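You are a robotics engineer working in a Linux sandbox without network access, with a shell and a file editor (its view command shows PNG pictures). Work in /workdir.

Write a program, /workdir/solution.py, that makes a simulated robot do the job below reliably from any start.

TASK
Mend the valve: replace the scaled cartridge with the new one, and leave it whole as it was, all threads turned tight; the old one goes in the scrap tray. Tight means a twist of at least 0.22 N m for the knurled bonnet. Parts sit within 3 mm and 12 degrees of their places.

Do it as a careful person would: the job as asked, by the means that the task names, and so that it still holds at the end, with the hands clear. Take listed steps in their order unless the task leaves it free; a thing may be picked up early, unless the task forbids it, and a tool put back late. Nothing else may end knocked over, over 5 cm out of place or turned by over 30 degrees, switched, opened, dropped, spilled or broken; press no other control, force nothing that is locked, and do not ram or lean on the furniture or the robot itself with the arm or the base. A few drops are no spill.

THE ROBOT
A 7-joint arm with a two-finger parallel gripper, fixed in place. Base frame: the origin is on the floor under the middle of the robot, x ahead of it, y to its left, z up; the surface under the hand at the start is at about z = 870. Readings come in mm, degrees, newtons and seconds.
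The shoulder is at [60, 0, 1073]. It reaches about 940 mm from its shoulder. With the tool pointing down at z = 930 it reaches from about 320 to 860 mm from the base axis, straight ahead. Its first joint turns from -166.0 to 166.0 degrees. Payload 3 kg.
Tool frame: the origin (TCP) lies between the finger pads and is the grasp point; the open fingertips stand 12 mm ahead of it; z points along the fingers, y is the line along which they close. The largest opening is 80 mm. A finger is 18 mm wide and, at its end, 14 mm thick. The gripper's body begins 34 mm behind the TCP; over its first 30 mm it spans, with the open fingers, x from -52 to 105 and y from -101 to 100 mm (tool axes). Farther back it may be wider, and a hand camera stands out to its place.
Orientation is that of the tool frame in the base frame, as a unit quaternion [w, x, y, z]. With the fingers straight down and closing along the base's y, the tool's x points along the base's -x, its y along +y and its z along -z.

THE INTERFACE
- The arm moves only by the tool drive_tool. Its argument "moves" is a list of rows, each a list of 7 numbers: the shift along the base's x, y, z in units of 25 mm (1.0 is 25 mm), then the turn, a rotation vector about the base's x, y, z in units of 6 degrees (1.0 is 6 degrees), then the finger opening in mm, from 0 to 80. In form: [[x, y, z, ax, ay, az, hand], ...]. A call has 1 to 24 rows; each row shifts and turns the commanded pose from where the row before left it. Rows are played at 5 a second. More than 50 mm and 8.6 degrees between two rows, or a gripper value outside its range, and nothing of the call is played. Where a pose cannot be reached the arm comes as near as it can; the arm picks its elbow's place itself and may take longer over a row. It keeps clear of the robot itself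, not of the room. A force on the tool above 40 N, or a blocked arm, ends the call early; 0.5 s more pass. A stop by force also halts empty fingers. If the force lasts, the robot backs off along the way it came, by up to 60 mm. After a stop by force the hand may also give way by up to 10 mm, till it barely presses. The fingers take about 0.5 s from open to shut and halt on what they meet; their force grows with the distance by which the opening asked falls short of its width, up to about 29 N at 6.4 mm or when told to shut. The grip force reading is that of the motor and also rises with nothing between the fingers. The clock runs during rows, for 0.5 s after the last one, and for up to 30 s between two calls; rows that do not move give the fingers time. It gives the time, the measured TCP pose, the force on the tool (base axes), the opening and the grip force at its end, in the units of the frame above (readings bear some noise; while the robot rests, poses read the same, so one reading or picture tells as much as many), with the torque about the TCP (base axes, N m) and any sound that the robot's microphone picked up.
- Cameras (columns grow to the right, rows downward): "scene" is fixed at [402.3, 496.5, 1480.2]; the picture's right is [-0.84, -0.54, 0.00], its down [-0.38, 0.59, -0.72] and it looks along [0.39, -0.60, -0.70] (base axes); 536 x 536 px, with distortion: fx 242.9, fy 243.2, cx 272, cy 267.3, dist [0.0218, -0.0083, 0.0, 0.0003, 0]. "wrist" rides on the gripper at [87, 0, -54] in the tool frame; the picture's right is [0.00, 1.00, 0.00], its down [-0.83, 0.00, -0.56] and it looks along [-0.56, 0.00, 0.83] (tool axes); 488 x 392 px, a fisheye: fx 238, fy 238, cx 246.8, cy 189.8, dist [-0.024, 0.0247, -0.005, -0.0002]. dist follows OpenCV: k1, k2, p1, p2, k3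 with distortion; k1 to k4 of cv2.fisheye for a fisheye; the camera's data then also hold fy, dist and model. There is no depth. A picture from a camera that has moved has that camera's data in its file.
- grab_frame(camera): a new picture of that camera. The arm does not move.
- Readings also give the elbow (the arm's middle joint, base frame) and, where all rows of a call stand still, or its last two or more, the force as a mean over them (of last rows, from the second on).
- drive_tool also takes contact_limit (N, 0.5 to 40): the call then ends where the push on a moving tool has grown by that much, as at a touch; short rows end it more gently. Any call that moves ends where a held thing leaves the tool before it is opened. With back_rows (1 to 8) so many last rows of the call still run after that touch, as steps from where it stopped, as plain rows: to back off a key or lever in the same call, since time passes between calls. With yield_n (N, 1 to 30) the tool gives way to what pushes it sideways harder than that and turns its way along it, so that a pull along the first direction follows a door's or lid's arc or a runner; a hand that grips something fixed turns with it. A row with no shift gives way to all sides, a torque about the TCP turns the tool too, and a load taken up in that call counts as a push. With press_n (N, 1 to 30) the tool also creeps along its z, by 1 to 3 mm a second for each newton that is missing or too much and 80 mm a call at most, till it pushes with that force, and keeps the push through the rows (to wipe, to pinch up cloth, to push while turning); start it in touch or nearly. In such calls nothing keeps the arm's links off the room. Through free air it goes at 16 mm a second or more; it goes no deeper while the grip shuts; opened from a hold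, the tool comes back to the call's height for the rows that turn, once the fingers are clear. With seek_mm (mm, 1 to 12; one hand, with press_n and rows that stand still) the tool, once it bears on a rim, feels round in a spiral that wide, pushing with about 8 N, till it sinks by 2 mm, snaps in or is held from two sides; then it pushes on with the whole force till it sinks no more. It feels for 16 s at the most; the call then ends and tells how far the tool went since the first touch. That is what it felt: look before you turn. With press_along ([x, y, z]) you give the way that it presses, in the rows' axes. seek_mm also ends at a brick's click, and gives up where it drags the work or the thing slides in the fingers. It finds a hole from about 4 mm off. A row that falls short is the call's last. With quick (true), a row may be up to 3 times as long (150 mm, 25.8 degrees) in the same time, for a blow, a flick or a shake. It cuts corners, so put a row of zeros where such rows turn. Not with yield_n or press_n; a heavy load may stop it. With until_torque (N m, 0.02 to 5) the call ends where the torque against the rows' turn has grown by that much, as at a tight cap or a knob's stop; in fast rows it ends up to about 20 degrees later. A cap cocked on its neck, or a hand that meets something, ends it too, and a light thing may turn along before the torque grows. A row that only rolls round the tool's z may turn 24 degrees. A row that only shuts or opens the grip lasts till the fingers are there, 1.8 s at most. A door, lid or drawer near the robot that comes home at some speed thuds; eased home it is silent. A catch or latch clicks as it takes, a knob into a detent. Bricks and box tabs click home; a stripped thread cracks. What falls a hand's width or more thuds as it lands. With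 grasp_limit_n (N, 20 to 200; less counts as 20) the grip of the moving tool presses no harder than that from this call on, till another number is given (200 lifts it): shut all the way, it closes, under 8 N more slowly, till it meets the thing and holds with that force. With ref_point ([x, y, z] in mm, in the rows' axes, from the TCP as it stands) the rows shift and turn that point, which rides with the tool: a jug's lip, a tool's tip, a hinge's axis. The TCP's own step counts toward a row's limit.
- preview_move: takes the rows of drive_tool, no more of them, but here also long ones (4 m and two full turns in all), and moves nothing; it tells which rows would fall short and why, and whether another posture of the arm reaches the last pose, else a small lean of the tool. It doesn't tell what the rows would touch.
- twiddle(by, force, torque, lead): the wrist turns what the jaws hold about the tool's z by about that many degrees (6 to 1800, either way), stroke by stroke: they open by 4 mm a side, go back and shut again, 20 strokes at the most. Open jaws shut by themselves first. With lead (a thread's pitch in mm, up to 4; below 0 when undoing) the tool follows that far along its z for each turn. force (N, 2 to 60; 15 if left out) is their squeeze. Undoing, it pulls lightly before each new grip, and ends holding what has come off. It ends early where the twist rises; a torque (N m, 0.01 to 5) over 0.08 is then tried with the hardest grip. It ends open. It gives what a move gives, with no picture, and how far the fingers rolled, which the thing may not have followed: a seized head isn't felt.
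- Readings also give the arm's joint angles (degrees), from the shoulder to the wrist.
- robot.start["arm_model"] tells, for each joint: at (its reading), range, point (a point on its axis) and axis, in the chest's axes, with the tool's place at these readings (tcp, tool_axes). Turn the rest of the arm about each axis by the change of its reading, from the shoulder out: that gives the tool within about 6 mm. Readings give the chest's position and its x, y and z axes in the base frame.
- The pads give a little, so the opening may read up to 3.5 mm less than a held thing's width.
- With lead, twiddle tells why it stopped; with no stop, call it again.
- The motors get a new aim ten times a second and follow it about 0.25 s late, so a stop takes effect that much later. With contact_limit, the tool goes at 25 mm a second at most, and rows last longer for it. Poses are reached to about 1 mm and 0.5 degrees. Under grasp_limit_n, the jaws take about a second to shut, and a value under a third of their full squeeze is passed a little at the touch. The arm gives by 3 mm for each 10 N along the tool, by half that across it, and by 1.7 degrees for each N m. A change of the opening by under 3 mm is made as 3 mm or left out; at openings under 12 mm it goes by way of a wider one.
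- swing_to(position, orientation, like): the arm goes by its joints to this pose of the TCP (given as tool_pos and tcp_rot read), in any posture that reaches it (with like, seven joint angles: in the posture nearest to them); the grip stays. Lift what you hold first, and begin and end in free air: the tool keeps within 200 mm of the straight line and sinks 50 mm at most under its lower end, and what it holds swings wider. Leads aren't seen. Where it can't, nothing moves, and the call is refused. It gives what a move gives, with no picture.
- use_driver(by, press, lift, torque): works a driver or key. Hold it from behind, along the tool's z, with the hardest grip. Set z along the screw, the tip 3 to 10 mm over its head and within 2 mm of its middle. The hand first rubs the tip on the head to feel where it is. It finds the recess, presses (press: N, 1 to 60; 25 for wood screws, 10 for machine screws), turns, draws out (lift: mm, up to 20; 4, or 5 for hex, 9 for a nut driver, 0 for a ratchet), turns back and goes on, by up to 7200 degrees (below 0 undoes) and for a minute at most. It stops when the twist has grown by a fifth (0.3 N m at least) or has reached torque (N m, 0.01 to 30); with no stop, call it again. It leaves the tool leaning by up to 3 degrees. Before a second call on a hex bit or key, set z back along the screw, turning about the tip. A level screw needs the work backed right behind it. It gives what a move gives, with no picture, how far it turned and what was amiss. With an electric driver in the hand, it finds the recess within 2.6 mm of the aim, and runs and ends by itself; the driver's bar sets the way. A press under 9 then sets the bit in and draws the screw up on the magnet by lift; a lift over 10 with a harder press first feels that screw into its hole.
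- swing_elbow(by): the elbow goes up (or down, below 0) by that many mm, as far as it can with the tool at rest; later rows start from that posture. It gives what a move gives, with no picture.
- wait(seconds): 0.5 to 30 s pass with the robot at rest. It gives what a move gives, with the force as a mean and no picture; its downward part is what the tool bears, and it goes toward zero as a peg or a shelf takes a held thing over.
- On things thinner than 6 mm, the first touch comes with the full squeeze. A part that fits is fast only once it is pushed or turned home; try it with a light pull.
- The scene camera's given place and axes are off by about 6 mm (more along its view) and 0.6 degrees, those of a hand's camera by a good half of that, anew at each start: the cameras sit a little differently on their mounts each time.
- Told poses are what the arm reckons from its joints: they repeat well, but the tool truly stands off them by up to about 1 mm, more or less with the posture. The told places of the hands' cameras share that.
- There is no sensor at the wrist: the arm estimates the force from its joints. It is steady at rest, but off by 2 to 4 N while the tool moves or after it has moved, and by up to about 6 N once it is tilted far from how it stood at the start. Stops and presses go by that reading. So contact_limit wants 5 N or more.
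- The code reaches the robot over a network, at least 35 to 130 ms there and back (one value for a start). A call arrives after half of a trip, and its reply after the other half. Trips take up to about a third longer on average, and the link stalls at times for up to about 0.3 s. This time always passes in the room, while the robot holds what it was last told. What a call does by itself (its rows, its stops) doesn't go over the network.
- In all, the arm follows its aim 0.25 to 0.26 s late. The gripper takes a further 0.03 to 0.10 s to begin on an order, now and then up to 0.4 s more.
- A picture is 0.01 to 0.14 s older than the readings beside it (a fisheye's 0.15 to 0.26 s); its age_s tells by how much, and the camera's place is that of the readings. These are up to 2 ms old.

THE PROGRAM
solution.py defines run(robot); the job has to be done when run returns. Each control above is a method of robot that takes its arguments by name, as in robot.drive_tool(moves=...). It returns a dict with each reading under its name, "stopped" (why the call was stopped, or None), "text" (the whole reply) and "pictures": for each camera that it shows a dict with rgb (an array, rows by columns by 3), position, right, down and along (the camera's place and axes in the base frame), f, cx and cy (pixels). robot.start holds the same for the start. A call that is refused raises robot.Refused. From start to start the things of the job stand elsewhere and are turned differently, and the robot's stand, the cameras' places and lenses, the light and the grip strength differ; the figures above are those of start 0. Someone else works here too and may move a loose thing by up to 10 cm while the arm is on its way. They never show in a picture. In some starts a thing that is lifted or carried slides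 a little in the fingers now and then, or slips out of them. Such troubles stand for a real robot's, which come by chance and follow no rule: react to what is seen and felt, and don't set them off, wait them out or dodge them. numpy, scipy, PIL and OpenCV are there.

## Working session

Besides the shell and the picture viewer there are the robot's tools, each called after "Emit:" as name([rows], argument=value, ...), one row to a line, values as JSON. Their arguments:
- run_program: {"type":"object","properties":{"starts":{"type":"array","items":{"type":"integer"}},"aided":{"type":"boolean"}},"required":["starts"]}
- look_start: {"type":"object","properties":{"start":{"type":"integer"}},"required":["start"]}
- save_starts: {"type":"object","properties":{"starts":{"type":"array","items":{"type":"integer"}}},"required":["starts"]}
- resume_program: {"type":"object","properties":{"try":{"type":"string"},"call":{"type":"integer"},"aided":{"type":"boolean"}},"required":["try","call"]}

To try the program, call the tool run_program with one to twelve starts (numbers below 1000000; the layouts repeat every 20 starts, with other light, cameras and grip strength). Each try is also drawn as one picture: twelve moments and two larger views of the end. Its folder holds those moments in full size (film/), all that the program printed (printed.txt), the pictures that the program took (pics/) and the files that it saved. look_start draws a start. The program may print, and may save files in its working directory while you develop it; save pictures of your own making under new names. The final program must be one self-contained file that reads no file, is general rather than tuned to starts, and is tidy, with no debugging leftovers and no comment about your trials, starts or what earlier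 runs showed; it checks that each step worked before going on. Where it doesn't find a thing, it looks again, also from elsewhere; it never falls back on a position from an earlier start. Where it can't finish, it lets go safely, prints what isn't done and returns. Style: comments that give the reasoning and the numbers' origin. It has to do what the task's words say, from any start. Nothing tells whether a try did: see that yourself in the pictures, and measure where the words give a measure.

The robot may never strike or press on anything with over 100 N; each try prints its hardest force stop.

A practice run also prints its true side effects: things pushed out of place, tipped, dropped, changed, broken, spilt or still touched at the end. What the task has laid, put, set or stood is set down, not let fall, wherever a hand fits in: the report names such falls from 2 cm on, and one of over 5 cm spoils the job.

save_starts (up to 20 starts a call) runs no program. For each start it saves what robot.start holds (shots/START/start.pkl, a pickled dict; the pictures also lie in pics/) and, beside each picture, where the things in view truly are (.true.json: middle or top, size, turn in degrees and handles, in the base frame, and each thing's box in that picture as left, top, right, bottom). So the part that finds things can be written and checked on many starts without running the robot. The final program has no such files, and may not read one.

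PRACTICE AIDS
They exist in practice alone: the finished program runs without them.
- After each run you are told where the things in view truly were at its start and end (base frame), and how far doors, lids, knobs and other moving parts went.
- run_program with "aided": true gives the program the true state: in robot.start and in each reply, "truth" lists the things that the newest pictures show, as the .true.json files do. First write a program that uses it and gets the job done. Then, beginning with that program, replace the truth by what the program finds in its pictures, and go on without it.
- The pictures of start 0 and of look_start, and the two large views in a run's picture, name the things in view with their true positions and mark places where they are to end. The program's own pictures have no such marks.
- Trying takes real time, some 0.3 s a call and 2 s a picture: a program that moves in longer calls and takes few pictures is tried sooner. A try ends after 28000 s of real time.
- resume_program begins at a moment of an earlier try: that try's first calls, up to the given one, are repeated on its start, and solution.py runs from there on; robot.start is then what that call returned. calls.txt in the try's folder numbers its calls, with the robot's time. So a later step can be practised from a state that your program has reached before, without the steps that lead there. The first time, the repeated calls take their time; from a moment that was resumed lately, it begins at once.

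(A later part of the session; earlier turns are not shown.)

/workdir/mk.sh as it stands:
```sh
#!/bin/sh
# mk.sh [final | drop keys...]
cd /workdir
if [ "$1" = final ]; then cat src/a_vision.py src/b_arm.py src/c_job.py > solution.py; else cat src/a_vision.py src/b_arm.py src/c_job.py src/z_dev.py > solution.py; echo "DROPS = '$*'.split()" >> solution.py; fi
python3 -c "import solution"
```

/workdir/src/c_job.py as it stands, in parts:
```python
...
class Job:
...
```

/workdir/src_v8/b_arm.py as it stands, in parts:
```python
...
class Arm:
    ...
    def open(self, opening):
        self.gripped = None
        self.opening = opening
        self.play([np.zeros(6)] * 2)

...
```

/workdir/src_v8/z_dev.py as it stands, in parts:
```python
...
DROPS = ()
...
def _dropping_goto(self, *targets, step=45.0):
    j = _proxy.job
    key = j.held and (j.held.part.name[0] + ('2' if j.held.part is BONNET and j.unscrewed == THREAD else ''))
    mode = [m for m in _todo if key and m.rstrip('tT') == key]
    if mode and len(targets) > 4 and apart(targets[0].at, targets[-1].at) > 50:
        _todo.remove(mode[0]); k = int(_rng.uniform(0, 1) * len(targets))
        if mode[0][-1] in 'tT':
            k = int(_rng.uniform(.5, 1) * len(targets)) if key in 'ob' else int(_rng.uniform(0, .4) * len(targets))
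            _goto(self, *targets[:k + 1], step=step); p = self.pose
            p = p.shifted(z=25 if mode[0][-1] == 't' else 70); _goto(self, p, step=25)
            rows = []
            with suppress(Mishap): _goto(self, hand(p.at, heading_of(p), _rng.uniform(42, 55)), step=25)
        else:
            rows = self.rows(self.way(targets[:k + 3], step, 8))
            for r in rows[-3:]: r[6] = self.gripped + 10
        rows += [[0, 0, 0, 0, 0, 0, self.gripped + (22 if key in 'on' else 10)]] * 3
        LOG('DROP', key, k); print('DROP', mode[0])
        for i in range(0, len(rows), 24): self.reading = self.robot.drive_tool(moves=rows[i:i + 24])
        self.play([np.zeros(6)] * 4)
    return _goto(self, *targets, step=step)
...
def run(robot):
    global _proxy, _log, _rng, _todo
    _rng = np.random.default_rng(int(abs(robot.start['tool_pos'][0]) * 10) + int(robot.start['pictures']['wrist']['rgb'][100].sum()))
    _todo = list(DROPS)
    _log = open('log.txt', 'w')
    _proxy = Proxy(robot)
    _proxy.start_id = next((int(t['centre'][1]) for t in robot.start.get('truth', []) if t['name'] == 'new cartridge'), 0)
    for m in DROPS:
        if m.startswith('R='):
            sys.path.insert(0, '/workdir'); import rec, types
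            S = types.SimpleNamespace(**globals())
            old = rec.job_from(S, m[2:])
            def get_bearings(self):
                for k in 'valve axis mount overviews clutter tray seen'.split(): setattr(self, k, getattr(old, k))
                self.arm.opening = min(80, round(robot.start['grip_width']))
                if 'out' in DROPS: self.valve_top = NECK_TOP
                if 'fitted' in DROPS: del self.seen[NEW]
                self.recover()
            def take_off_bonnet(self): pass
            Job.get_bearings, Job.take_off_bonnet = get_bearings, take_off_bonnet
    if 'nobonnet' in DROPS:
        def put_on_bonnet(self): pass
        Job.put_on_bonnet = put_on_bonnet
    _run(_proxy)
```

```bash
cd /workdir; python3 - <<'E'
p='src/z_dev.py'; s=open(p).read()
s=s.replace("m.rstrip('tT') == key]","m.rstrip('tTh') == key]")
s=s.replace("""        if mode[0][-1] in 'tT':
""","""        if mode[0][-1] == 'h':
            k = int(_rng.uniform(0, 1) * (sum((t @ j.held.grip).at[2] > 925 for t in targets) - 1))
        if mode[0][-1] in 'tT':
""")
s=s.replace("""    if 'nobonnet' in DROPS:""","""    if 'straight' in DROPS: Job.carry = Job.travel
    if 'nonew' in DROPS:
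        global ATTEMPTS
        ATTEMPTS = 4
        def fit_new_cartridge(self): pass
        Job.fit_new_cartridge = fit_new_cartridge
    if 'nobonnet' in DROPS:""")
open(p,'w').write(s)
E
./mk.sh oh nobonnet nonew straight
```

```text
(no output)
```

Emit:
run_program(starts=[20,40,60,80,35,55,75,95,37,57,77,97], aided=true)

```text
start 20: the program ran to its end; ended at 231 s after 153 calls; force stops 0; side effects: none; picture: runs/063_start20/film.png
truly, at the start (base frame, mm): new cartridge middle [543.0, 295.0, 900.0], turned -101.0 degrees; knurled bonnet middle [655.0, 175.0, 973.0], turned -90.0 degrees; scaled cartridge middle [654.0, 175.0, 972.0], turned -90.0 degrees; tray top [659.0, 311.0, 874.0], turned -108.0 degrees; stone sample middle [570.0, 19.0, 878.0], turned -96.0 degrees; shower valve middle [655.0, 175.0, 920.0], turned -90.0 degrees; stone sample middle [571.0, -112.0, 878.0], turned -90.0 degrees; flood light head middle [808.0, -145.0, 1023.0], turned to 0.0 degrees (shut 0.0, open 60.0); scrap tray middle [659.0, 311.0, 881.0], turned -108.0 degrees
truly, at the end (base frame, mm): new cartridge middle [543.0, 295.0, 900.0], turned -101.0 degrees; knurled bonnet middle [704.0, 7.0, 884.0], turned -141.0 degrees; scaled cartridge middle [658.0, 312.0, 904.0], turned -121.0 degrees; tray top [659.0, 311.0, 874.0], turned -108.0 degrees; scrap tray middle [659.0, 311.0, 881.0], turned -108.0 degrees; canvas drop cloth middle [767.0, 395.0, 891.0], its own corners [[745.0, 403.0, 872.0], [823.0, 271.0, 871.0], [761.0, 344.0, 928.0], [662.0, 531.0, 872.0]], 17% lying open; shower valve middle [656.0, 176.0, 920.0], turned -90.0 degrees; shower valve leaflet middle [973.0, 401.0, 1003.0], turned -92.0 degrees
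truly, parts that move: flood light head turns from 0 (shut) to 60 (open) degrees: 0 at the start, 0 to 0 on the way, 0 at the end; island cabinet drawer slides from 0 (shut) to 400 (open) mm: 0 at the start, 0 to 0 on the way, 0 at the end; drawer cabinet drawer slides from 0 (shut) to 400 (open) mm: 0 at the start, 0 to 0 on the way, 0 at the end
DROP oh
Trouble: the part slipped out of the fingers.
The valve is mended.

start 40: the program ran to its end; ended at 244 s after 153 calls; force stops 0; side effects: none; picture: runs/063_start40/film.png
truly, at the start (base frame, mm): new cartridge middle [543.0, 295.0, 900.0], turned -101.0 degrees; knurled bonnet middle [655.0, 175.0, 973.0], turned -90.0 degrees; scaled cartridge middle [654.0, 175.0, 972.0], turned -90.0 degrees; tray top [659.0, 311.0, 874.0], turned -108.0 degrees
truly, at the end (base frame, mm): new cartridge middle [543.0, 295.0, 900.0], turned -101.0 degrees; knurled bonnet middle [707.0, 12.0, 884.0], turned -156.0 degrees; scaled cartridge middle [657.0, 312.0, 904.0], turned -120.0 degrees; tray top [659.0, 311.0, 874.0], turned -108.0 degrees; scrap tray middle [659.0, 311.0, 881.0], turned -108.0 degrees; canvas drop cloth middle [767.0, 395.0, 891.0], its own corners [[745.0, 403.0, 872.0], [823.0, 271.0, 871.0], [761.0, 344.0, 928.0], [662.0, 531.0, 872.0]], 17% lying open; shower valve middle [654.0, 175.0, 920.0], turned -90.0 degrees; shower valve leaflet middle [973.0, 401.0, 1003.0], turned -92.0 degrees
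truly, parts that move: flood light head turns from 0 (shut) to 60 (open) degrees: 0 at the start, 0 to 0 on the way, 0 at the end; island cabinet drawer slides from 0 (shut) to 400 (open) mm: 0 at the start, 0 to 0 on the way, 0 at the end; drawer cabinet drawer slides from 0 (shut) to 400 (open) mm: 0 at the start, 0 to 0 on the way, 0 at the end
DROP oh
Trouble: the part slipped out of the fingers.
The valve is mended.

start 60: the program ran to its end; ended at 423 s after 218 calls; force stops 0; side effects: wj scaled was dropped, not set down; picture: runs/063_start60/film.png
truly, at the start (base frame, mm): new cartridge middle [543.0, 295.0, 900.0], turned -101.0 degrees; knurled bonnet middle [655.0, 175.0, 973.0], turned -90.0 degrees; scaled cartridge middle [654.0, 175.0, 972.0], turned -90.0 degrees; tray top [659.0, 311.0, 874.0], turned -108.0 degrees; stone sample middle [570.0, 19.0, 878.0], turned -96.0 degrees; stone sample middle [571.0, -112.0, 878.0], turned -90.0 degrees; flood light head middle [808.0, -145.0, 1023.0], turned to 0.0 degrees (shut 0.0, open 60.0); shower valve middle [655.0, 175.0, 920.0], turned -90.0 degrees
truly, at the end (base frame, mm): new cartridge middle [543.0, 295.0, 900.0], turned -101.0 degrees; knurled bonnet middle [744.0, 46.0, 884.0], turned -35.0 degrees; scaled cartridge middle [642.0, 306.0, 890.0], turned 172.0 degrees; tray top [657.0, 312.0, 874.0], turned -110.0 degrees; scrap tray middle [657.0, 312.0, 881.0], turned -110.0 degrees; shower valve middle [655.0, 175.0, 920.0], turned -90.0 degrees; canvas drop cloth middle [767.0, 395.0, 891.0], its own corners [[745.0, 403.0, 872.0], [823.0, 271.0, 871.0], [761.0, 344.0, 928.0], [662.0, 531.0, 872.0]], 17% lying open; shower valve leaflet middle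 [973.0, 401.0, 1003.0], turned -92.0 degrees; stone sample middle [570.0, 19.0, 878.0], turned -96.0 degrees
truly, parts that move: flood light head turns from 0 (shut) to 60 (open) degrees: 0 at the start, 0 to 0 on the way, 0 at the end; island cabinet drawer slides from 0 (shut) to 400 (open) mm: 0 at the start, 0 to 0 on the way, 0 at the end; drawer cabinet drawer slides from 0 (shut) to 400 (open) mm: 0 at the start, 0 to 0 on the way, 0 at the end
DROP oh
Trouble: the part slipped out of the fingers.
Trouble: there is no room for the hand to take the old cartridge.
Trouble: there is no room for the hand to take the old cartridge.
Trouble: there is no room for the hand to take the old cartridge.
Trouble: there is no room for the hand to take the old cartridge.
Trouble: there is no room for the hand to take the old cartridge.
Trouble: there is no room for the hand to take the old cartridge.
Not done: set the old cartridge down in the tray.

start 80: the program ran to its end; ended at 254 s after 175 calls; force stops 0; side effects: none; picture: runs/063_start80/film.png
truly, at the start (base frame, mm): new cartridge middle [543.0, 295.0, 900.0], turned -101.0 degrees; knurled bonnet middle [655.0, 175.0, 973.0], turned -90.0 degrees; tray top [659.0, 311.0, 874.0], turned -108.0 degrees; stone sample middle [570.0, 19.0, 878.0], turned -96.0 degrees; stone sample middle [571.0, -112.0, 878.0], turned -90.0 degrees; shower valve middle [655.0, 175.0, 920.0], turned -90.0 degrees; flood light head middle [808.0, -145.0, 1023.0], turned to 0.0 degrees (shut 0.0, open 60.0)
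truly, at the end (base frame, mm): new cartridge middle [543.0, 295.0, 900.0], turned -101.0 degrees; knurled bonnet middle [739.0, 12.0, 884.0], turned -171.0 degrees; scaled cartridge middle [658.0, 308.0, 904.0], turned -18.0 degrees; tray top [659.0, 311.0, 874.0], turned -108.0 degrees; scrap tray middle [659.0, 311.0, 881.0], turned -108.0 degrees; canvas drop cloth middle [767.0, 395.0, 891.0], its own corners [[745.0, 403.0, 872.0], [823.0, 271.0, 871.0], [761.0, 344.0, 928.0], [662.0, 531.0, 872.0]], 17% lying open; shower valve middle [657.0, 176.0, 920.0], turned -90.0 degrees; shower valve leaflet middle [973.0, 401.0, 1003.0], turned -92.0 degrees
truly, parts that move: flood light head turns from 0 (shut) to 60 (open) degrees: 0 at the start, 0 to 0 on the way, 0 at the end; island cabinet drawer slides from 0 (shut) to 400 (open) mm: 0 at the start, 0 to 0 on the way, 0 at the end; drawer cabinet drawer slides from 0 (shut) to 400 (open) mm: 0 at the start, 0 to 0 on the way, 0 at the end
DROP oh
Trouble: the part slipped out of the fingers.
Trouble: the fingers met something at the old cartridge.
The valve is mended.

start 35: the program ran to its end; ended at 342 s after 195 calls; force stops 0; side effects: none; picture: runs/063_start35/film.png
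truly, at the start (base frame, mm): new cartridge middle [468.0, 419.0, 900.0], turned -94.0 degrees; knurled bonnet middle [605.0, 275.0, 973.0], turned -90.0 degrees; scaled cartridge middle [603.0, 275.0, 972.0], turned -90.0 degrees; tray top [580.0, 423.0, 874.0], turned -123.0 degrees; stone sample middle [521.0, -12.0, 878.0], turned -90.0 degrees; stone sample middle [520.0, 120.0, 878.0], turned -96.0 degrees; flood light head middle [758.0, -44.0, 1023.0], turned to 0.0 degrees (shut 0.0, open 60.0)
truly, at the end (base frame, mm): new cartridge middle [468.0, 419.0, 900.0], turned -94.0 degrees; knurled bonnet middle [653.0, 148.0, 884.0], turned -31.0 degrees; scaled cartridge middle [580.0, 422.0, 891.0], turned 135.0 degrees; tray top [580.0, 423.0, 874.0], turned -123.0 degrees; scrap tray middle [580.0, 423.0, 881.0], turned -123.0 degrees; shower valve middle [605.0, 275.0, 920.0], turned -90.0 degrees; canvas drop cloth middle [717.0, 495.0, 891.0], its own corners [[694.0, 503.0, 872.0], [772.0, 371.0, 871.0], [710.0, 445.0, 927.0], [612.0, 631.0, 872.0]], 17% lying open; shower valve leaflet middle [939.0, 444.0, 1003.0], turned -86.0 degrees
truly, parts that move: flood light head turns from 0 (shut) to 60 (open) degrees: 0 at the start, 0 to 0 on the way, 0 at the end; island cabinet drawer slides from 0 (shut) to 400 (open) mm: 0 at the start, 0 to 0 on the way, 0 at the end; drawer cabinet drawer slides from 0 (shut) to 400 (open) mm: 0 at the start, 0 to 0 on the way, 0 at the end
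DROP oh
Trouble: the part slipped out of the fingers.
Trouble: there is no room for the hand to reach into the tray.
The valve is mended.

start 55: the program ran to its end; ended at 340 s after 197 calls; force stops 0; side effects: wj scaled was dropped, not set down; picture: runs/063_start55/film.png
truly, at the start (base frame, mm): new cartridge middle [468.0, 419.0, 900.0], turned -94.0 degrees; knurled bonnet middle [605.0, 275.0, 973.0], turned -90.0 degrees; scaled cartridge middle [603.0, 275.0, 972.0], turned -90.0 degrees; tray top [580.0, 423.0, 874.0], turned -123.0 degrees
truly, at the end (base frame, mm): new cartridge middle [468.0, 419.0, 900.0], turned -94.0 degrees; knurled bonnet middle [651.0, 107.0, 884.0], turned -163.0 degrees; scaled cartridge middle [589.0, 413.0, 891.0], turned -45.0 degrees; tray top [579.0, 423.0, 874.0], turned -123.0 degrees; scrap tray middle [579.0, 423.0, 881.0], turned -123.0 degrees; shower valve middle [604.0, 274.0, 920.0], turned -90.0 degrees; canvas drop cloth middle [717.0, 495.0, 891.0], its own corners [[694.0, 503.0, 872.0], [772.0, 371.0, 871.0], [711.0, 445.0, 929.0], [612.0, 631.0, 872.0]], 17% lying open; shower valve leaflet middle [939.0, 444.0, 1003.0], turned -86.0 degrees
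truly, parts that move: flood light head turns from 0 (shut) to 60 (open) degrees: 0 at the start, 0 to 0 on the way, 0 at the end; island cabinet drawer slides from 0 (shut) to 400 (open) mm: 0 at the start, 0 to 0 on the way, 0 at the end; drawer cabinet drawer slides from 0 (shut) to 400 (open) mm: 0 at the start, 0 to 0 on the way, 0 at the end
DROP oh
Trouble: the part slipped out of the fingers.
Trouble: there is no room for the hand to reach into the tray.
The valve is mended.

start 75: the program ran to its end; ended at 916 s after 405 calls; force stops 0; side effects: wj scaled on the floor; picture: runs/063_start75/film.png
truly, at the start (base frame, mm): new cartridge middle [468.0, 419.0, 900.0], turned -94.0 degrees; knurled bonnet middle [605.0, 275.0, 973.0], turned -90.0 degrees; scaled cartridge middle [604.0, 275.0, 972.0], turned -90.0 degrees; tray top [580.0, 422.0, 874.0], turned -123.0 degrees; shower valve middle [605.0, 275.0, 920.0], turned -90.0 degrees; stone sample middle [520.0, 119.0, 878.0], turned -96.0 degrees; scrap tray middle [580.0, 422.0, 881.0], turned -123.0 degrees; stone sample middle [521.0, -12.0, 878.0], turned -90.0 degrees; flood light head middle [758.0, -45.0, 1023.0], turned to 0.0 degrees (shut 0.0, open 60.0); canvas drop cloth middle [717.0, 495.0, 891.0], its own corners [[695.0, 503.0, 872.0], [773.0, 371.0, 871.0], [711.0, 444.0, 928.0], [612.0, 631.0, 872.0]], 17% lying open
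truly, at the end (base frame, mm): new cartridge middle [468.0, 419.0, 900.0], turned -94.0 degrees; knurled bonnet middle [657.0, 112.0, 884.0], turned -166.0 degrees; scaled cartridge middle [-338.0, 163.0, 16.0], turned 21.0 degrees; tray top [579.0, 423.0, 874.0], turned -126.0 degrees; shower valve middle [605.0, 275.0, 920.0], turned -90.0 degrees; scrap tray middle [579.0, 423.0, 881.0], turned -126.0 degrees; stone sample middle [520.0, 119.0, 878.0], turned -96.0 degrees; flood light head middle [758.0, -45.0, 1023.0], turned to 0.0 degrees (shut 0.0, open 60.0); canvas drop cloth middle [717.0, 495.0, 891.0], its own corners [[694.0, 503.0, 872.0], [773.0, 371.0, 871.0], [710.0, 444.0, 928.0], [612.0, 631.0, 872.0]], 17% lying open; stone sample middle [521.0, -12.0, 878.0], turned -90.0 degrees
truly, parts that move: flood light head turns from 0 (shut) to 60 (open) degrees: 0 at the start, 0 to 0 on the way, 0 at the end; island cabinet drawer slides from 0 (shut) to 400 (open) mm: 0 at the start, 0 to 0 on the way, 0 at the end; drawer cabinet drawer slides from 0 (shut) to 400 (open) mm: 0 at the start, 0 to 0 on the way, 0 at the end
DROP oh
Trouble: the part slipped out of the fingers.
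Trouble: there is no room for the hand to reach into the tray.
Trouble: the part slipped out of the fingers.
Trouble: the old cartridge was not found.
Trouble: the old cartridge was not found.
Trouble: the old cartridge was not found.
Trouble: the old cartridge was not found.
Trouble: the old cartridge was not found.
Not done: set the old cartridge down in the tray.

start 95: the program ran to its end; ended at 246 s after 168 calls; force stops 0; side effects: none; picture: runs/063_start95/film.png
truly, at the start (base frame, mm): new cartridge middle [468.0, 419.0, 900.0], turned -94.0 degrees; knurled bonnet middle [605.0, 275.0, 973.0], turned -90.0 degrees; scaled cartridge middle [603.0, 275.0, 972.0], turned -90.0 degrees; tray top [580.0, 423.0, 874.0], turned -123.0 degrees
truly, at the end (base frame, mm): new cartridge middle [468.0, 419.0, 900.0], turned -94.0 degrees; knurled bonnet middle [693.0, 147.0, 884.0], turned -46.0 degrees; scaled cartridge middle [579.0, 421.0, 904.0], turned -21.0 degrees; tray top [580.0, 423.0, 874.0], turned -123.0 degrees; scrap tray middle [580.0, 423.0, 881.0], turned -123.0 degrees; canvas drop cloth middle [717.0, 495.0, 891.0], its own corners [[694.0, 503.0, 872.0], [772.0, 371.0, 871.0], [711.0, 445.0, 928.0], [612.0, 631.0, 872.0]], 17% lying open; shower valve middle [605.0, 276.0, 920.0], turned -90.0 degrees
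truly, parts that move: flood light head turns from 0 (shut) to 60 (open) degrees: 0 at the start, 0 to 0 on the way, 0 at the end; island cabinet drawer slides from 0 (shut) to 400 (open) mm: 0 at the start, 0 to 0 on the way, 0 at the end; drawer cabinet drawer slides from 0 (shut) to 400 (open) mm: 0 at the start, 0 to 0 on the way, 0 at the end
DROP oh
Trouble: the part slipped out of the fingers.
Trouble: the fingers met something at the old cartridge.
The valve is mended.

start 37: the program ran to its end; ended at 251 s after 154 calls; force stops 0; side effects: none; picture: runs/063_start37/film.png
truly, at the start (base frame, mm): new cartridge middle [455.0, 311.0, 900.0], turned -81.0 degrees; knurled bonnet middle [555.0, 225.0, 973.0], turned -90.0 degrees; scaled cartridge middle [554.0, 225.0, 972.0], turned -90.0 degrees; tray top [552.0, 361.0, 874.0], turned -88.0 degrees
truly, at the end (base frame, mm): new cartridge middle [455.0, 311.0, 900.0], turned -81.0 degrees; knurled bonnet middle [607.0, 61.0, 884.0], turned -163.0 degrees; scaled cartridge middle [552.0, 359.0, 904.0], turned 0.0 degrees; tray top [552.0, 361.0, 874.0], turned -88.0 degrees; canvas drop cloth middle [667.0, 445.0, 891.0], its own corners [[644.0, 453.0, 872.0], [722.0, 321.0, 871.0], [661.0, 395.0, 928.0], [562.0, 581.0, 872.0]], 17% lying open; scrap tray middle [552.0, 361.0, 881.0], turned -88.0 degrees; shower valve middle [555.0, 225.0, 920.0], turned -90.0 degrees; shower valve leaflet middle [865.0, 378.0, 1003.0], turned -91.0 degrees
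truly, parts that move: flood light head turns from 0 (shut) to 60 (open) degrees: 0 at the start, 0 to 0 on the way, 0 at the end; island cabinet drawer slides from 0 (shut) to 400 (open) mm: 0 at the start, 0 to 0 on the way, 0 at the end; drawer cabinet drawer slides from 0 (shut) to 400 (open) mm: 0 at the start, 0 to 0 on the way, 0 at the end
DROP oh
Trouble: the part slipped out of the fingers.
The valve is mended.

start 57: the program ran to its end; ended at 278 s after 161 calls; force stops 0; side effects: wj scaled was dropped, not set down; picture: runs/063_start57/film.png
truly, at the start (base frame, mm): new cartridge middle [455.0, 311.0, 900.0], turned -81.0 degrees; knurled bonnet middle [555.0, 225.0, 973.0], turned -90.0 degrees; scaled cartridge middle [554.0, 225.0, 972.0], turned -90.0 degrees; tray top [552.0, 361.0, 874.0], turned -88.0 degrees; flood light head middle [708.0, -94.0, 1023.0], turned to 0.0 degrees (shut 0.0, open 60.0); stone sample middle [471.0, -62.0, 878.0], turned -90.0 degrees; stone sample middle [470.0, 70.0, 878.0], turned -96.0 degrees; shower valve middle [555.0, 225.0, 920.0], turned -90.0 degrees
truly, at the end (base frame, mm): new cartridge middle [455.0, 311.0, 900.0], turned -81.0 degrees; knurled bonnet middle [607.0, 62.0, 884.0], turned -163.0 degrees; scaled cartridge middle [552.0, 360.0, 890.0], turned -150.0 degrees; tray top [552.0, 360.0, 874.0], turned -88.0 degrees; scrap tray middle [552.0, 360.0, 881.0], turned -88.0 degrees; shower valve middle [555.0, 226.0, 920.0], turned -90.0 degrees; canvas drop cloth middle [667.0, 445.0, 891.0], its own corners [[644.0, 453.0, 872.0], [722.0, 321.0, 871.0], [661.0, 395.0, 928.0], [562.0, 581.0, 872.0]], 17% lying open; shower valve leaflet middle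 [865.0, 378.0, 1003.0], turned -91.0 degrees
truly, parts that move: flood light head turns from 0 (shut) to 60 (open) degrees: 0 at the start, 0 to 0 on the way, 0 at the end; island cabinet drawer slides from 0 (shut) to 400 (open) mm: 0 at the start, 0 to 0 on the way, 0 at the end; drawer cabinet drawer slides from 0 (shut) to 400 (open) mm: 0 at the start, 0 to 0 on the way, 0 at the end
DROP oh
Trouble: the part slipped out of the fingers.
The valve is mended.

start 77: the program ran to its end; ended at 394 s after 230 calls; force stops 0; side effects: wj scaled was dropped, not set down; picture: runs/063_start77/film.png
truly, at the start (base frame, mm): new cartridge middle [455.0, 311.0, 900.0], turned -81.0 degrees; knurled bonnet middle [555.0, 225.0, 973.0], turned -90.0 degrees; scaled cartridge middle [554.0, 225.0, 972.0], turned -90.0 degrees; tray top [552.0, 361.0, 874.0], turned -88.0 degrees; shower valve middle [555.0, 225.0, 920.0], turned -90.0 degrees; stone sample middle [470.0, 69.0, 878.0], turned -96.0 degrees; scrap tray middle [552.0, 361.0, 881.0], turned -88.0 degrees
truly, at the end (base frame, mm): new cartridge middle [455.0, 311.0, 900.0], turned -81.0 degrees; knurled bonnet middle [639.0, 62.0, 884.0], turned -67.0 degrees; scaled cartridge middle [560.0, 368.0, 890.0], turned -164.0 degrees; tray top [552.0, 366.0, 874.0], turned -87.0 degrees; scrap tray middle [552.0, 366.0, 881.0], turned -87.0 degrees; shower valve middle [555.0, 225.0, 920.0], turned -90.0 degrees; canvas drop cloth middle [667.0, 445.0, 891.0], its own corners [[645.0, 453.0, 872.0], [723.0, 321.0, 871.0], [661.0, 394.0, 929.0], [562.0, 581.0, 872.0]], 17% lying open; shower valve leaflet middle [865.0, 378.0, 1003.0], turned -91.0 degrees
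truly, parts that move: flood light head turns from 0 (shut) to 60 (open) degrees: 0 at the start, 0 to 0 on the way, 0 at the end; island cabinet drawer slides from 0 (shut) to 400 (open) mm: 0 at the start, 0 to 0 on the way, 0 at the end; drawer cabinet drawer slides from 0 (shut) to 400 (open) mm: 0 at the start, 0 to 0 on the way, 0 at the end
Trouble: the part slipped out of the fingers.
DROP oh
Trouble: the part slipped out of the fingers.
Trouble: there is no room for the hand to reach into the tray.
The valve is mended.

start 97: the program ran to its end; ended at 333 s after 192 calls; force stops 0; side effects: wj scaled was dropped, not set down; picture: runs/063_start97/film.png
truly, at the start (base frame, mm): new cartridge middle [455.0, 311.0, 900.0], turned -81.0 degrees; knurled bonnet middle [555.0, 225.0, 973.0], turned -90.0 degrees; scaled cartridge middle [554.0, 225.0, 972.0], turned -90.0 degrees; tray top [552.0, 361.0, 874.0], turned -88.0 degrees
truly, at the end (base frame, mm): new cartridge middle [455.0, 311.0, 900.0], turned -81.0 degrees; knurled bonnet middle [633.0, 130.0, 884.0], turned -90.0 degrees; scaled cartridge middle [554.0, 360.0, 893.0], turned -165.0 degrees; tray top [553.0, 361.0, 874.0], turned -88.0 degrees; scrap tray middle [553.0, 361.0, 881.0], turned -88.0 degrees; shower valve middle [555.0, 225.0, 920.0], turned -90.0 degrees; canvas drop cloth middle [667.0, 445.0, 891.0], its own corners [[645.0, 453.0, 872.0], [723.0, 321.0, 871.0], [661.0, 394.0, 928.0], [562.0, 581.0, 872.0]], 17% lying open; shower valve leaflet middle [865.0, 378.0, 1003.0], turned -91.0 degrees
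truly, parts that move: flood light head turns from 0 (shut) to 60 (open) degrees: 0 at the start, 0 to 0 on the way, 0 at the end; island cabinet drawer slides from 0 (shut) to 400 (open) mm: 0 at the start, 0 to 0 on the way, 0 at the end; drawer cabinet drawer slides from 0 (shut) to 400 (open) mm: 0 at the start, 0 to 0 on the way, 0 at the end
Trouble: the part slipped out of the fingers.
DROP oh
Trouble: the part slipped out of the fingers.
The valve is mended.
```

```bash
cd /workdir; ./mk.sh oh nobonnet nonew
```

```text
(no output)
```

Emit:
run_program(starts=[20,40,60,80,35,55,75,95,37,57,77,97], aided=true)

```text
start 20: the program ran to its end; ended at 317 s after 192 calls; force stops 0; side effects: none; picture: runs/064_start20/film.png
truly, at the start (base frame, mm): new cartridge middle [543.0, 295.0, 900.0], turned -101.0 degrees; knurled bonnet middle [655.0, 175.0, 973.0], turned -90.0 degrees; scaled cartridge middle [654.0, 175.0, 972.0], turned -90.0 degrees; tray top [659.0, 311.0, 874.0], turned -108.0 degrees; stone sample middle [570.0, 19.0, 878.0], turned -96.0 degrees; shower valve middle [655.0, 175.0, 920.0], turned -90.0 degrees; stone sample middle [571.0, -112.0, 878.0], turned -90.0 degrees; flood light head middle [808.0, -145.0, 1023.0], turned to 0.0 degrees (shut 0.0, open 60.0); scrap tray middle [659.0, 311.0, 881.0], turned -108.0 degrees
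truly, at the end (base frame, mm): new cartridge middle [543.0, 295.0, 900.0], turned -101.0 degrees; knurled bonnet middle [706.0, 8.0, 884.0], turned -125.0 degrees; scaled cartridge middle [656.0, 313.0, 892.0], turned -30.0 degrees; tray top [655.0, 313.0, 874.0], turned -108.0 degrees; scrap tray middle [655.0, 313.0, 881.0], turned -108.0 degrees; shower valve middle [656.0, 175.0, 920.0], turned -90.0 degrees; canvas drop cloth middle [765.0, 393.0, 888.0], its own corners [[745.0, 403.0, 871.0], [822.0, 271.0, 871.0], [750.0, 337.0, 911.0], [663.0, 531.0, 872.0]], 17% lying open; shower valve leaflet middle [973.0, 401.0, 1003.0], turned -92.0 degrees
truly, parts that move: flood light head turns from 0 (shut) to 60 (open) degrees: 0 at the start, 0 to 0 on the way, 0 at the end; island cabinet drawer slides from 0 (shut) to 400 (open) mm: 0 at the start, 0 to 0 on the way, 0 at the end; drawer cabinet drawer slides from 0 (shut) to 400 (open) mm: 0 at the start, 0 to 0 on the way, 0 at the end
DROP oh
Trouble: the part slipped out of the fingers.
The valve is mended.

start 40: the program ran to its end; ended at 466 s after 222 calls; force stops 0; side effects: wj scaled was dropped, not set down; picture: runs/064_start40/film.png
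truly, at the start (base frame, mm): new cartridge middle [543.0, 295.0, 900.0], turned -101.0 degrees; knurled bonnet middle [655.0, 175.0, 973.0], turned -90.0 degrees; scaled cartridge middle [654.0, 175.0, 972.0], turned -90.0 degrees; tray top [659.0, 311.0, 874.0], turned -108.0 degrees
truly, at the end (base frame, mm): new cartridge middle [541.0, 296.0, 900.0], turned -99.0 degrees; knurled bonnet middle [706.0, 11.0, 884.0], turned -156.0 degrees; scaled cartridge middle [567.0, 273.0, 886.0], turned 132.0 degrees; tray top [660.0, 311.0, 874.0], turned -108.0 degrees; shower valve middle [655.0, 175.0, 920.0], turned -90.0 degrees; scrap tray middle [660.0, 311.0, 881.0], turned -108.0 degrees; canvas drop cloth middle [767.0, 395.0, 891.0], its own corners [[745.0, 403.0, 872.0], [823.0, 271.0, 871.0], [761.0, 344.0, 928.0], [662.0, 531.0, 872.0]], 17% lying open; stone sample middle [570.0, 19.0, 878.0], turned -96.0 degrees
truly, parts that move: flood light head turns from 0 (shut) to 60 (open) degrees: 0 at the start, 0 to 0 on the way, 0 at the end; island cabinet drawer slides from 0 (shut) to 400 (open) mm: 0 at the start, 0 to 0 on the way, 0 at the end; drawer cabinet drawer slides from 0 (shut) to 400 (open) mm: 0 at the start, 0 to 0 on the way, 0 at the end
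DROP oh
Trouble: the part slipped out of the fingers.
Trouble: there is no room for the hand to take the old cartridge.
Trouble: there is no room for the hand to take the old cartridge.
Trouble: there is no room for the hand to take the old cartridge.
Trouble: there is no room for the hand to take the old cartridge.
Trouble: there is no room for the hand to take the old cartridge.
Trouble: there is no room for the hand to take the old cartridge.
Not done: set the old cartridge down in the tray.

start 60: the program ran to its end; ended at 253 s after 161 calls; force stops 0; side effects: none; picture: runs/064_start60/film.png
truly, at the start (base frame, mm): new cartridge middle [543.0, 295.0, 900.0], turned -101.0 degrees; knurled bonnet middle [655.0, 175.0, 973.0], turned -90.0 degrees; scaled cartridge middle [654.0, 175.0, 972.0], turned -90.0 degrees; tray top [659.0, 311.0, 874.0], turned -108.0 degrees; stone sample middle [570.0, 19.0, 878.0], turned -96.0 degrees; stone sample middle [571.0, -112.0, 878.0], turned -90.0 degrees; flood light head middle [808.0, -145.0, 1023.0], turned to 0.0 degrees (shut 0.0, open 60.0); shower valve middle [655.0, 175.0, 920.0], turned -90.0 degrees
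truly, at the end (base frame, mm): new cartridge middle [543.0, 295.0, 900.0], turned -101.0 degrees; knurled bonnet middle [743.0, 46.0, 884.0], turned -36.0 degrees; scaled cartridge middle [660.0, 312.0, 904.0], turned 161.0 degrees; tray top [659.0, 311.0, 874.0], turned -108.0 degrees; scrap tray middle [659.0, 311.0, 881.0], turned -108.0 degrees; shower valve middle [655.0, 175.0, 920.0], turned -90.0 degrees; canvas drop cloth middle [767.0, 395.0, 891.0], its own corners [[745.0, 403.0, 872.0], [823.0, 271.0, 871.0], [761.0, 344.0, 929.0], [662.0, 531.0, 872.0]], 17% lying open; shower valve leaflet middle [973.0, 401.0, 1003.0], turned -92.0 degrees
truly, parts that move: flood light head turns from 0 (shut) to 60 (open) degrees: 0 at the start, 0 to 0 on the way, 0 at the end; island cabinet drawer slides from 0 (shut) to 400 (open) mm: 0 at the start, 0 to 0 on the way, 0 at the end; drawer cabinet drawer slides from 0 (shut) to 400 (open) mm: 0 at the start, 0 to 0 on the way, 0 at the end
DROP oh
Trouble: the part slipped out of the fingers.
The valve is mended.

start 80: the program ran to its end; ended at 309 s after 176 calls; force stops 0; side effects: none; picture: runs/064_start80/film.png
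truly, at the start (base frame, mm): new cartridge middle [543.0, 295.0, 900.0], turned -101.0 degrees; knurled bonnet middle [655.0, 175.0, 973.0], turned -90.0 degrees; tray top [659.0, 311.0, 874.0], turned -108.0 degrees; stone sample middle [570.0, 19.0, 878.0], turned -96.0 degrees; stone sample middle [571.0, -112.0, 878.0], turned -90.0 degrees; shower valve middle [655.0, 175.0, 920.0], turned -90.0 degrees; flood light head middle [808.0, -145.0, 1023.0], turned to 0.0 degrees (shut 0.0, open 60.0)
truly, at the end (base frame, mm): new cartridge middle [543.0, 295.0, 900.0], turned -101.0 degrees; knurled bonnet middle [740.0, 11.0, 884.0], turned -171.0 degrees; scaled cartridge middle [658.0, 316.0, 890.0], turned -107.0 degrees; tray top [659.0, 311.0, 874.0], turned -108.0 degrees; scrap tray middle [659.0, 311.0, 881.0], turned -108.0 degrees; shower valve middle [656.0, 175.0, 920.0], turned -90.0 degrees; canvas drop cloth middle [767.0, 395.0, 891.0], its own corners [[745.0, 403.0, 872.0], [823.0, 271.0, 871.0], [761.0, 344.0, 928.0], [662.0, 531.0, 872.0]], 17% lying open; shower valve leaflet middle [973.0, 401.0, 1003.0], turned -92.0 degrees
truly, parts that move: flood light head turns from 0 (shut) to 60 (open) degrees: 0 at the start, 0 to 0 on the way, 0 at the end; island cabinet drawer slides from 0 (shut) to 400 (open) mm: 0 at the start, 0 to 0 on the way, 0 at the end; drawer cabinet drawer slides from 0 (shut) to 400 (open) mm: 0 at the start, 0 to 0 on the way, 0 at the end
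DROP oh
Trouble: the part slipped out of the fingers.
The valve is mended.

start 35: the program ran to its end; ended at 361 s after 215 calls; force stops 0; side effects: none; picture: runs/064_start35/film.png
truly, at the start (base frame, mm): new cartridge middle [468.0, 419.0, 900.0], turned -94.0 degrees; knurled bonnet middle [605.0, 275.0, 973.0], turned -90.0 degrees; scaled cartridge middle [603.0, 275.0, 972.0], turned -90.0 degrees; tray top [580.0, 423.0, 874.0], turned -123.0 degrees; stone sample middle [521.0, -12.0, 878.0], turned -90.0 degrees; stone sample middle [520.0, 120.0, 878.0], turned -96.0 degrees; flood light head middle [758.0, -44.0, 1023.0], turned to 0.0 degrees (shut 0.0, open 60.0)
truly, at the end (base frame, mm): new cartridge middle [468.0, 419.0, 900.0], turned -94.0 degrees; knurled bonnet middle [652.0, 107.0, 884.0], turned -150.0 degrees; scaled cartridge middle [582.0, 419.0, 890.0], turned -46.0 degrees; tray top [580.0, 423.0, 874.0], turned -123.0 degrees; scrap tray middle [580.0, 423.0, 881.0], turned -123.0 degrees; shower valve middle [604.0, 275.0, 920.0], turned -90.0 degrees; canvas drop cloth middle [721.0, 505.0, 887.0], its own corners [[701.0, 509.0, 871.0], [772.0, 371.0, 871.0], [730.0, 475.0, 923.0], [608.0, 638.0, 872.0]], 18% lying open; shower valve leaflet middle [939.0, 444.0, 1003.0], turned -86.0 degrees
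truly, parts that move: flood light head turns from 0 (shut) to 60 (open) degrees: 0 at the start, 0 to 0 on the way, 0 at the end; island cabinet drawer slides from 0 (shut) to 400 (open) mm: 0 at the start, 0 to 0 on the way, 0 at the end; drawer cabinet drawer slides from 0 (shut) to 400 (open) mm: 0 at the start, 0 to 0 on the way, 0 at the end
DROP oh
Trouble: the part slipped out of the fingers.
Trouble: there is no room for the hand to reach into the tray.
The valve is mended.

start 55: the program ran to its end; ended at 346 s after 187 calls; force stops 0; side effects: none; picture: runs/064_start55/film.png
truly, at the start (base frame, mm): new cartridge middle [468.0, 419.0, 900.0], turned -94.0 degrees; knurled bonnet middle [605.0, 275.0, 973.0], turned -90.0 degrees; scaled cartridge middle [603.0, 275.0, 972.0], turned -90.0 degrees; tray top [580.0, 423.0, 874.0], turned -123.0 degrees
truly, at the end (base frame, mm): new cartridge middle [468.0, 419.0, 900.0], turned -94.0 degrees; knurled bonnet middle [656.0, 112.0, 884.0], turned -163.0 degrees; scaled cartridge middle [582.0, 421.0, 892.0], turned 149.0 degrees; tray top [580.0, 423.0, 874.0], turned -123.0 degrees; scrap tray middle [580.0, 423.0, 881.0], turned -123.0 degrees; shower valve middle [604.0, 275.0, 920.0], turned -90.0 degrees; canvas drop cloth middle [714.0, 493.0, 888.0], its own corners [[694.0, 503.0, 871.0], [772.0, 371.0, 871.0], [695.0, 433.0, 919.0], [612.0, 632.0, 872.0]], 18% lying open; shower valve leaflet middle [939.0, 444.0, 1003.0], turned -86.0 degrees
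truly, parts that move: flood light head turns from 0 (shut) to 60 (open) degrees: 0 at the start, 0 to 0 on the way, 0 at the end; island cabinet drawer slides from 0 (shut) to 400 (open) mm: 0 at the start, 0 to 0 on the way, 0 at the end; drawer cabinet drawer slides from 0 (shut) to 400 (open) mm: 0 at the start, 0 to 0 on the way, 0 at the end
DROP oh
Trouble: the part slipped out of the fingers.
The valve is mended.

start 75: the program ran to its end; ended at 608 s after 302 calls; force stops 0; side effects: none; picture: runs/064_start75/film.png
truly, at the start (base frame, mm): new cartridge middle [468.0, 419.0, 900.0], turned -94.0 degrees; knurled bonnet middle [605.0, 275.0, 973.0], turned -90.0 degrees; scaled cartridge middle [604.0, 275.0, 972.0], turned -90.0 degrees; tray top [580.0, 422.0, 874.0], turned -123.0 degrees; shower valve middle [605.0, 275.0, 920.0], turned -90.0 degrees; stone sample middle [520.0, 119.0, 878.0], turned -96.0 degrees; scrap tray middle [580.0, 422.0, 881.0], turned -123.0 degrees; stone sample middle [521.0, -12.0, 878.0], turned -90.0 degrees; flood light head middle [758.0, -45.0, 1023.0], turned to 0.0 degrees (shut 0.0, open 60.0); canvas drop cloth middle [717.0, 495.0, 891.0], its own corners [[695.0, 503.0, 872.0], [773.0, 371.0, 871.0], [711.0, 444.0, 928.0], [612.0, 631.0, 872.0]], 17% lying open
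truly, at the end (base frame, mm): new cartridge middle [468.0, 419.0, 900.0], turned -94.0 degrees; knurled bonnet middle [657.0, 112.0, 884.0], turned -66.0 degrees; scaled cartridge middle [578.0, 422.0, 890.0], turned -33.0 degrees; tray top [580.0, 423.0, 874.0], turned -123.0 degrees; scrap tray middle [580.0, 423.0, 881.0], turned -123.0 degrees; shower valve middle [606.0, 275.0, 920.0], turned -90.0 degrees; canvas drop cloth middle [717.0, 502.0, 889.0], its own corners [[695.0, 506.0, 871.0], [778.0, 416.0, 871.0], [720.0, 465.0, 931.0], [610.0, 633.0, 872.0]], 17% lying open; shower valve leaflet middle [939.0, 444.0, 1003.0], turned -86.0 degrees
truly, parts that move: flood light head turns from 0 (shut) to 60 (open) degrees: 0 at the start, 0 to 0 on the way, 0 at the end; island cabinet drawer slides from 0 (shut) to 400 (open) mm: 0 at the start, 0 to 0 on the way, 0 at the end; drawer cabinet drawer slides from 0 (shut) to 400 (open) mm: 0 at the start, 0 to 0 on the way, 0 at the end
Trouble: the part slipped out of the fingers.
DROP oh
Trouble: the part slipped out of the fingers.
The valve is mended.

start 95: the program ran to its end; ended at 239 s after 155 calls; force stops 0; side effects: none; picture: runs/064_start95/film.png
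truly, at the start (base frame, mm): new cartridge middle [468.0, 419.0, 900.0], turned -94.0 degrees; knurled bonnet middle [605.0, 275.0, 973.0], turned -90.0 degrees; scaled cartridge middle [603.0, 275.0, 972.0], turned -90.0 degrees; tray top [580.0, 423.0, 874.0], turned -123.0 degrees
truly, at the end (base frame, mm): new cartridge middle [468.0, 419.0, 900.0], turned -94.0 degrees; knurled bonnet middle [693.0, 147.0, 884.0], turned -46.0 degrees; scaled cartridge middle [578.0, 423.0, 904.0], turned -105.0 degrees; tray top [580.0, 423.0, 874.0], turned -123.0 degrees; scrap tray middle [580.0, 423.0, 881.0], turned -123.0 degrees; shower valve middle [604.0, 275.0, 920.0], turned -90.0 degrees; canvas drop cloth middle [717.0, 495.0, 891.0], its own corners [[694.0, 503.0, 872.0], [772.0, 371.0, 871.0], [711.0, 445.0, 928.0], [612.0, 631.0, 872.0]], 17% lying open
truly, parts that move: flood light head turns from 0 (shut) to 60 (open) degrees: 0 at the start, 0 to 0 on the way, 0 at the end; island cabinet drawer slides from 0 (shut) to 400 (open) mm: 0 at the start, 0 to 0 on the way, 0 at the end; drawer cabinet drawer slides from 0 (shut) to 400 (open) mm: 0 at the start, 0 to 0 on the way, 0 at the end
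DROP oh
Trouble: the part slipped out of the fingers.
The valve is mended.

start 37: the program ran to its end; ended at 733 s after 327 calls; force stops 0; side effects: wj scaled was dropped, not set down; picture: runs/064_start37/film.png
truly, at the start (base frame, mm): new cartridge middle [455.0, 311.0, 900.0], turned -81.0 degrees; knurled bonnet middle [555.0, 225.0, 973.0], turned -90.0 degrees; scaled cartridge middle [554.0, 225.0, 972.0], turned -90.0 degrees; tray top [552.0, 361.0, 874.0], turned -88.0 degrees
truly, at the end (base frame, mm): new cartridge middle [455.0, 311.0, 900.0], turned -81.0 degrees; knurled bonnet middle [607.0, 62.0, 884.0], turned -162.0 degrees; scaled cartridge middle [752.0, 274.0, 887.0], turned 160.0 degrees; tray top [551.0, 361.0, 874.0], turned -88.0 degrees; shower valve middle [555.0, 225.0, 920.0], turned -90.0 degrees; scrap tray middle [551.0, 361.0, 881.0], turned -88.0 degrees; stone sample middle [470.0, 70.0, 878.0], turned -96.0 degrees; canvas drop cloth middle [667.0, 445.0, 891.0], its own corners [[644.0, 453.0, 872.0], [726.0, 327.0, 871.0], [661.0, 395.0, 929.0], [562.0, 581.0, 872.0]], 17% lying open; shower valve leaflet middle [865.0, 378.0, 1003.0], turned -91.0 degrees; flood light head middle [708.0, -94.0, 1023.0], turned to 0.0 degrees (shut 0.0, open 60.0)
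truly, parts that move: flood light head turns from 0 (shut) to 60 (open) degrees: 0 at the start, 0 to 0 on the way, 0 at the end; island cabinet drawer slides from 0 (shut) to 400 (open) mm: 0 at the start, 0 to 0 on the way, 0 at the end; drawer cabinet drawer slides from 0 (shut) to 400 (open) mm: 0 at the start, 0 to 0 on the way, 0 at the end
DROP oh
Trouble: the part slipped out of the fingers.
Trouble: there is no room for the hand to take the old cartridge.
Trouble: there is no room for the hand to take the old cartridge.
Trouble: there is no room for the hand to take the old cartridge.
Trouble: there is no room for the hand to take the old cartridge.
Trouble: the old cartridge was not found.
Trouble: the old cartridge was not found.
Trouble: the old cartridge was not found.
Not done: set the old cartridge down in the tray.

start 57: the program ran to its end; ended at 381 s after 202 calls; force stops 0; side effects: none; picture: runs/064_start57/film.png
truly, at the start (base frame, mm): new cartridge middle [455.0, 311.0, 900.0], turned -81.0 degrees; knurled bonnet middle [555.0, 225.0, 973.0], turned -90.0 degrees; scaled cartridge middle [554.0, 225.0, 972.0], turned -90.0 degrees; tray top [552.0, 361.0, 874.0], turned -88.0 degrees; flood light head middle [708.0, -94.0, 1023.0], turned to 0.0 degrees (shut 0.0, open 60.0); stone sample middle [471.0, -62.0, 878.0], turned -90.0 degrees; stone sample middle [470.0, 70.0, 878.0], turned -96.0 degrees; shower valve middle [555.0, 225.0, 920.0], turned -90.0 degrees
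truly, at the end (base frame, mm): new cartridge middle [455.0, 311.0, 900.0], turned -81.0 degrees; knurled bonnet middle [640.0, 62.0, 884.0], turned -164.0 degrees; scaled cartridge middle [561.0, 364.0, 892.0], turned 16.0 degrees; tray top [552.0, 361.0, 874.0], turned -88.0 degrees; scrap tray middle [552.0, 361.0, 881.0], turned -88.0 degrees; shower valve middle [555.0, 225.0, 920.0], turned -90.0 degrees; canvas drop cloth middle [667.0, 445.0, 891.0], its own corners [[644.0, 453.0, 872.0], [724.0, 324.0, 871.0], [661.0, 395.0, 929.0], [562.0, 581.0, 872.0]], 17% lying open; shower valve leaflet middle [865.0, 378.0, 1003.0], turned -91.0 degrees
truly, parts that move: flood light head turns from 0 (shut) to 60 (open) degrees: 0 at the start, 0 to 0 on the way, 0 at the end; island cabinet drawer slides from 0 (shut) to 400 (open) mm: 0 at the start, 0 to 0 on the way, 0 at the end; drawer cabinet drawer slides from 0 (shut) to 400 (open) mm: 0 at the start, 0 to 0 on the way, 0 at the end
DROP oh
Trouble: the part slipped out of the fingers.
Trouble: there is no room for the hand to reach into the tray.
The valve is mended.

start 77: the program ran to its end; ended at 392 s after 220 calls; force stops 0; side effects: dust sheet was pushed out of place; picture: runs/064_start77/film.png
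truly, at the start (base frame, mm): new cartridge middle [455.0, 311.0, 900.0], turned -81.0 degrees; knurled bonnet middle [555.0, 225.0, 973.0], turned -90.0 degrees; scaled cartridge middle [554.0, 225.0, 972.0], turned -90.0 degrees; tray top [552.0, 361.0, 874.0], turned -88.0 degrees; shower valve middle [555.0, 225.0, 920.0], turned -90.0 degrees; stone sample middle [470.0, 69.0, 878.0], turned -96.0 degrees; scrap tray middle [552.0, 361.0, 881.0], turned -88.0 degrees
truly, at the end (base frame, mm): new cartridge middle [455.0, 311.0, 900.0], turned -81.0 degrees; knurled bonnet middle [640.0, 62.0, 884.0], turned -162.0 degrees; scaled cartridge middle [538.0, 356.0, 890.0], turned -164.0 degrees; tray top [552.0, 361.0, 874.0], turned -88.0 degrees; scrap tray middle [552.0, 361.0, 881.0], turned -88.0 degrees; shower valve middle [555.0, 225.0, 920.0], turned -90.0 degrees; canvas drop cloth middle [604.0, 469.0, 884.0], its own corners [[638.0, 455.0, 871.0], [724.0, 327.0, 874.0], [579.0, 576.0, 878.0], [536.0, 592.0, 872.0]], 24% lying open; shower valve leaflet middle [865.0, 378.0, 1003.0], turned -91.0 degrees
truly, parts that move: flood light head turns from 0 (shut) to 60 (open) degrees: 0 at the start, 0 to 0 on the way, 0 at the end; island cabinet drawer slides from 0 (shut) to 400 (open) mm: 0 at the start, 0 to 0 on the way, 0 at the end; drawer cabinet drawer slides from 0 (shut) to 400 (open) mm: 0 at the start, 0 to 0 on the way, 0 at the end
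Trouble: the part slipped out of the fingers.
DROP oh
Trouble: the part slipped out of the fingers.
Trouble: there is no room for the hand to reach into the tray.
The valve is mended.

start 97: the program ran to its end; ended at 286 s after 166 calls; force stops 0; side effects: none; picture: runs/064_start97/film.png
truly, at the start (base frame, mm): new cartridge middle [455.0, 311.0, 900.0], turned -81.0 degrees; knurled bonnet middle [555.0, 225.0, 973.0], turned -90.0 degrees; scaled cartridge middle [554.0, 225.0, 972.0], turned -90.0 degrees; tray top [552.0, 361.0, 874.0], turned -88.0 degrees
truly, at the end (base frame, mm): new cartridge middle [455.0, 311.0, 900.0], turned -81.0 degrees; knurled bonnet middle [607.0, 60.0, 884.0], turned -163.0 degrees; scaled cartridge middle [552.0, 361.0, 904.0], turned -124.0 degrees; tray top [552.0, 361.0, 874.0], turned -88.0 degrees; canvas drop cloth middle [667.0, 445.0, 891.0], its own corners [[645.0, 453.0, 872.0], [723.0, 321.0, 871.0], [661.0, 394.0, 929.0], [562.0, 581.0, 872.0]], 17% lying open; scrap tray middle [552.0, 361.0, 881.0], turned -88.0 degrees; shower valve middle [556.0, 224.0, 920.0], turned -90.0 degrees; shower valve leaflet middle [865.0, 378.0, 1003.0], turned -91.0 degrees
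truly, parts that move: flood light head turns from 0 (shut) to 60 (open) degrees: 0 at the start, 0 to 0 on the way, 0 at the end; island cabinet drawer slides from 0 (shut) to 400 (open) mm: 0 at the start, 0 to 0 on the way, 0 at the end; drawer cabinet drawer slides from 0 (shut) to 400 (open) mm: 0 at the start, 0 to 0 on the way, 0 at the end
DROP oh
Trouble: the part slipped out of the fingers.
The valve is mended.
```

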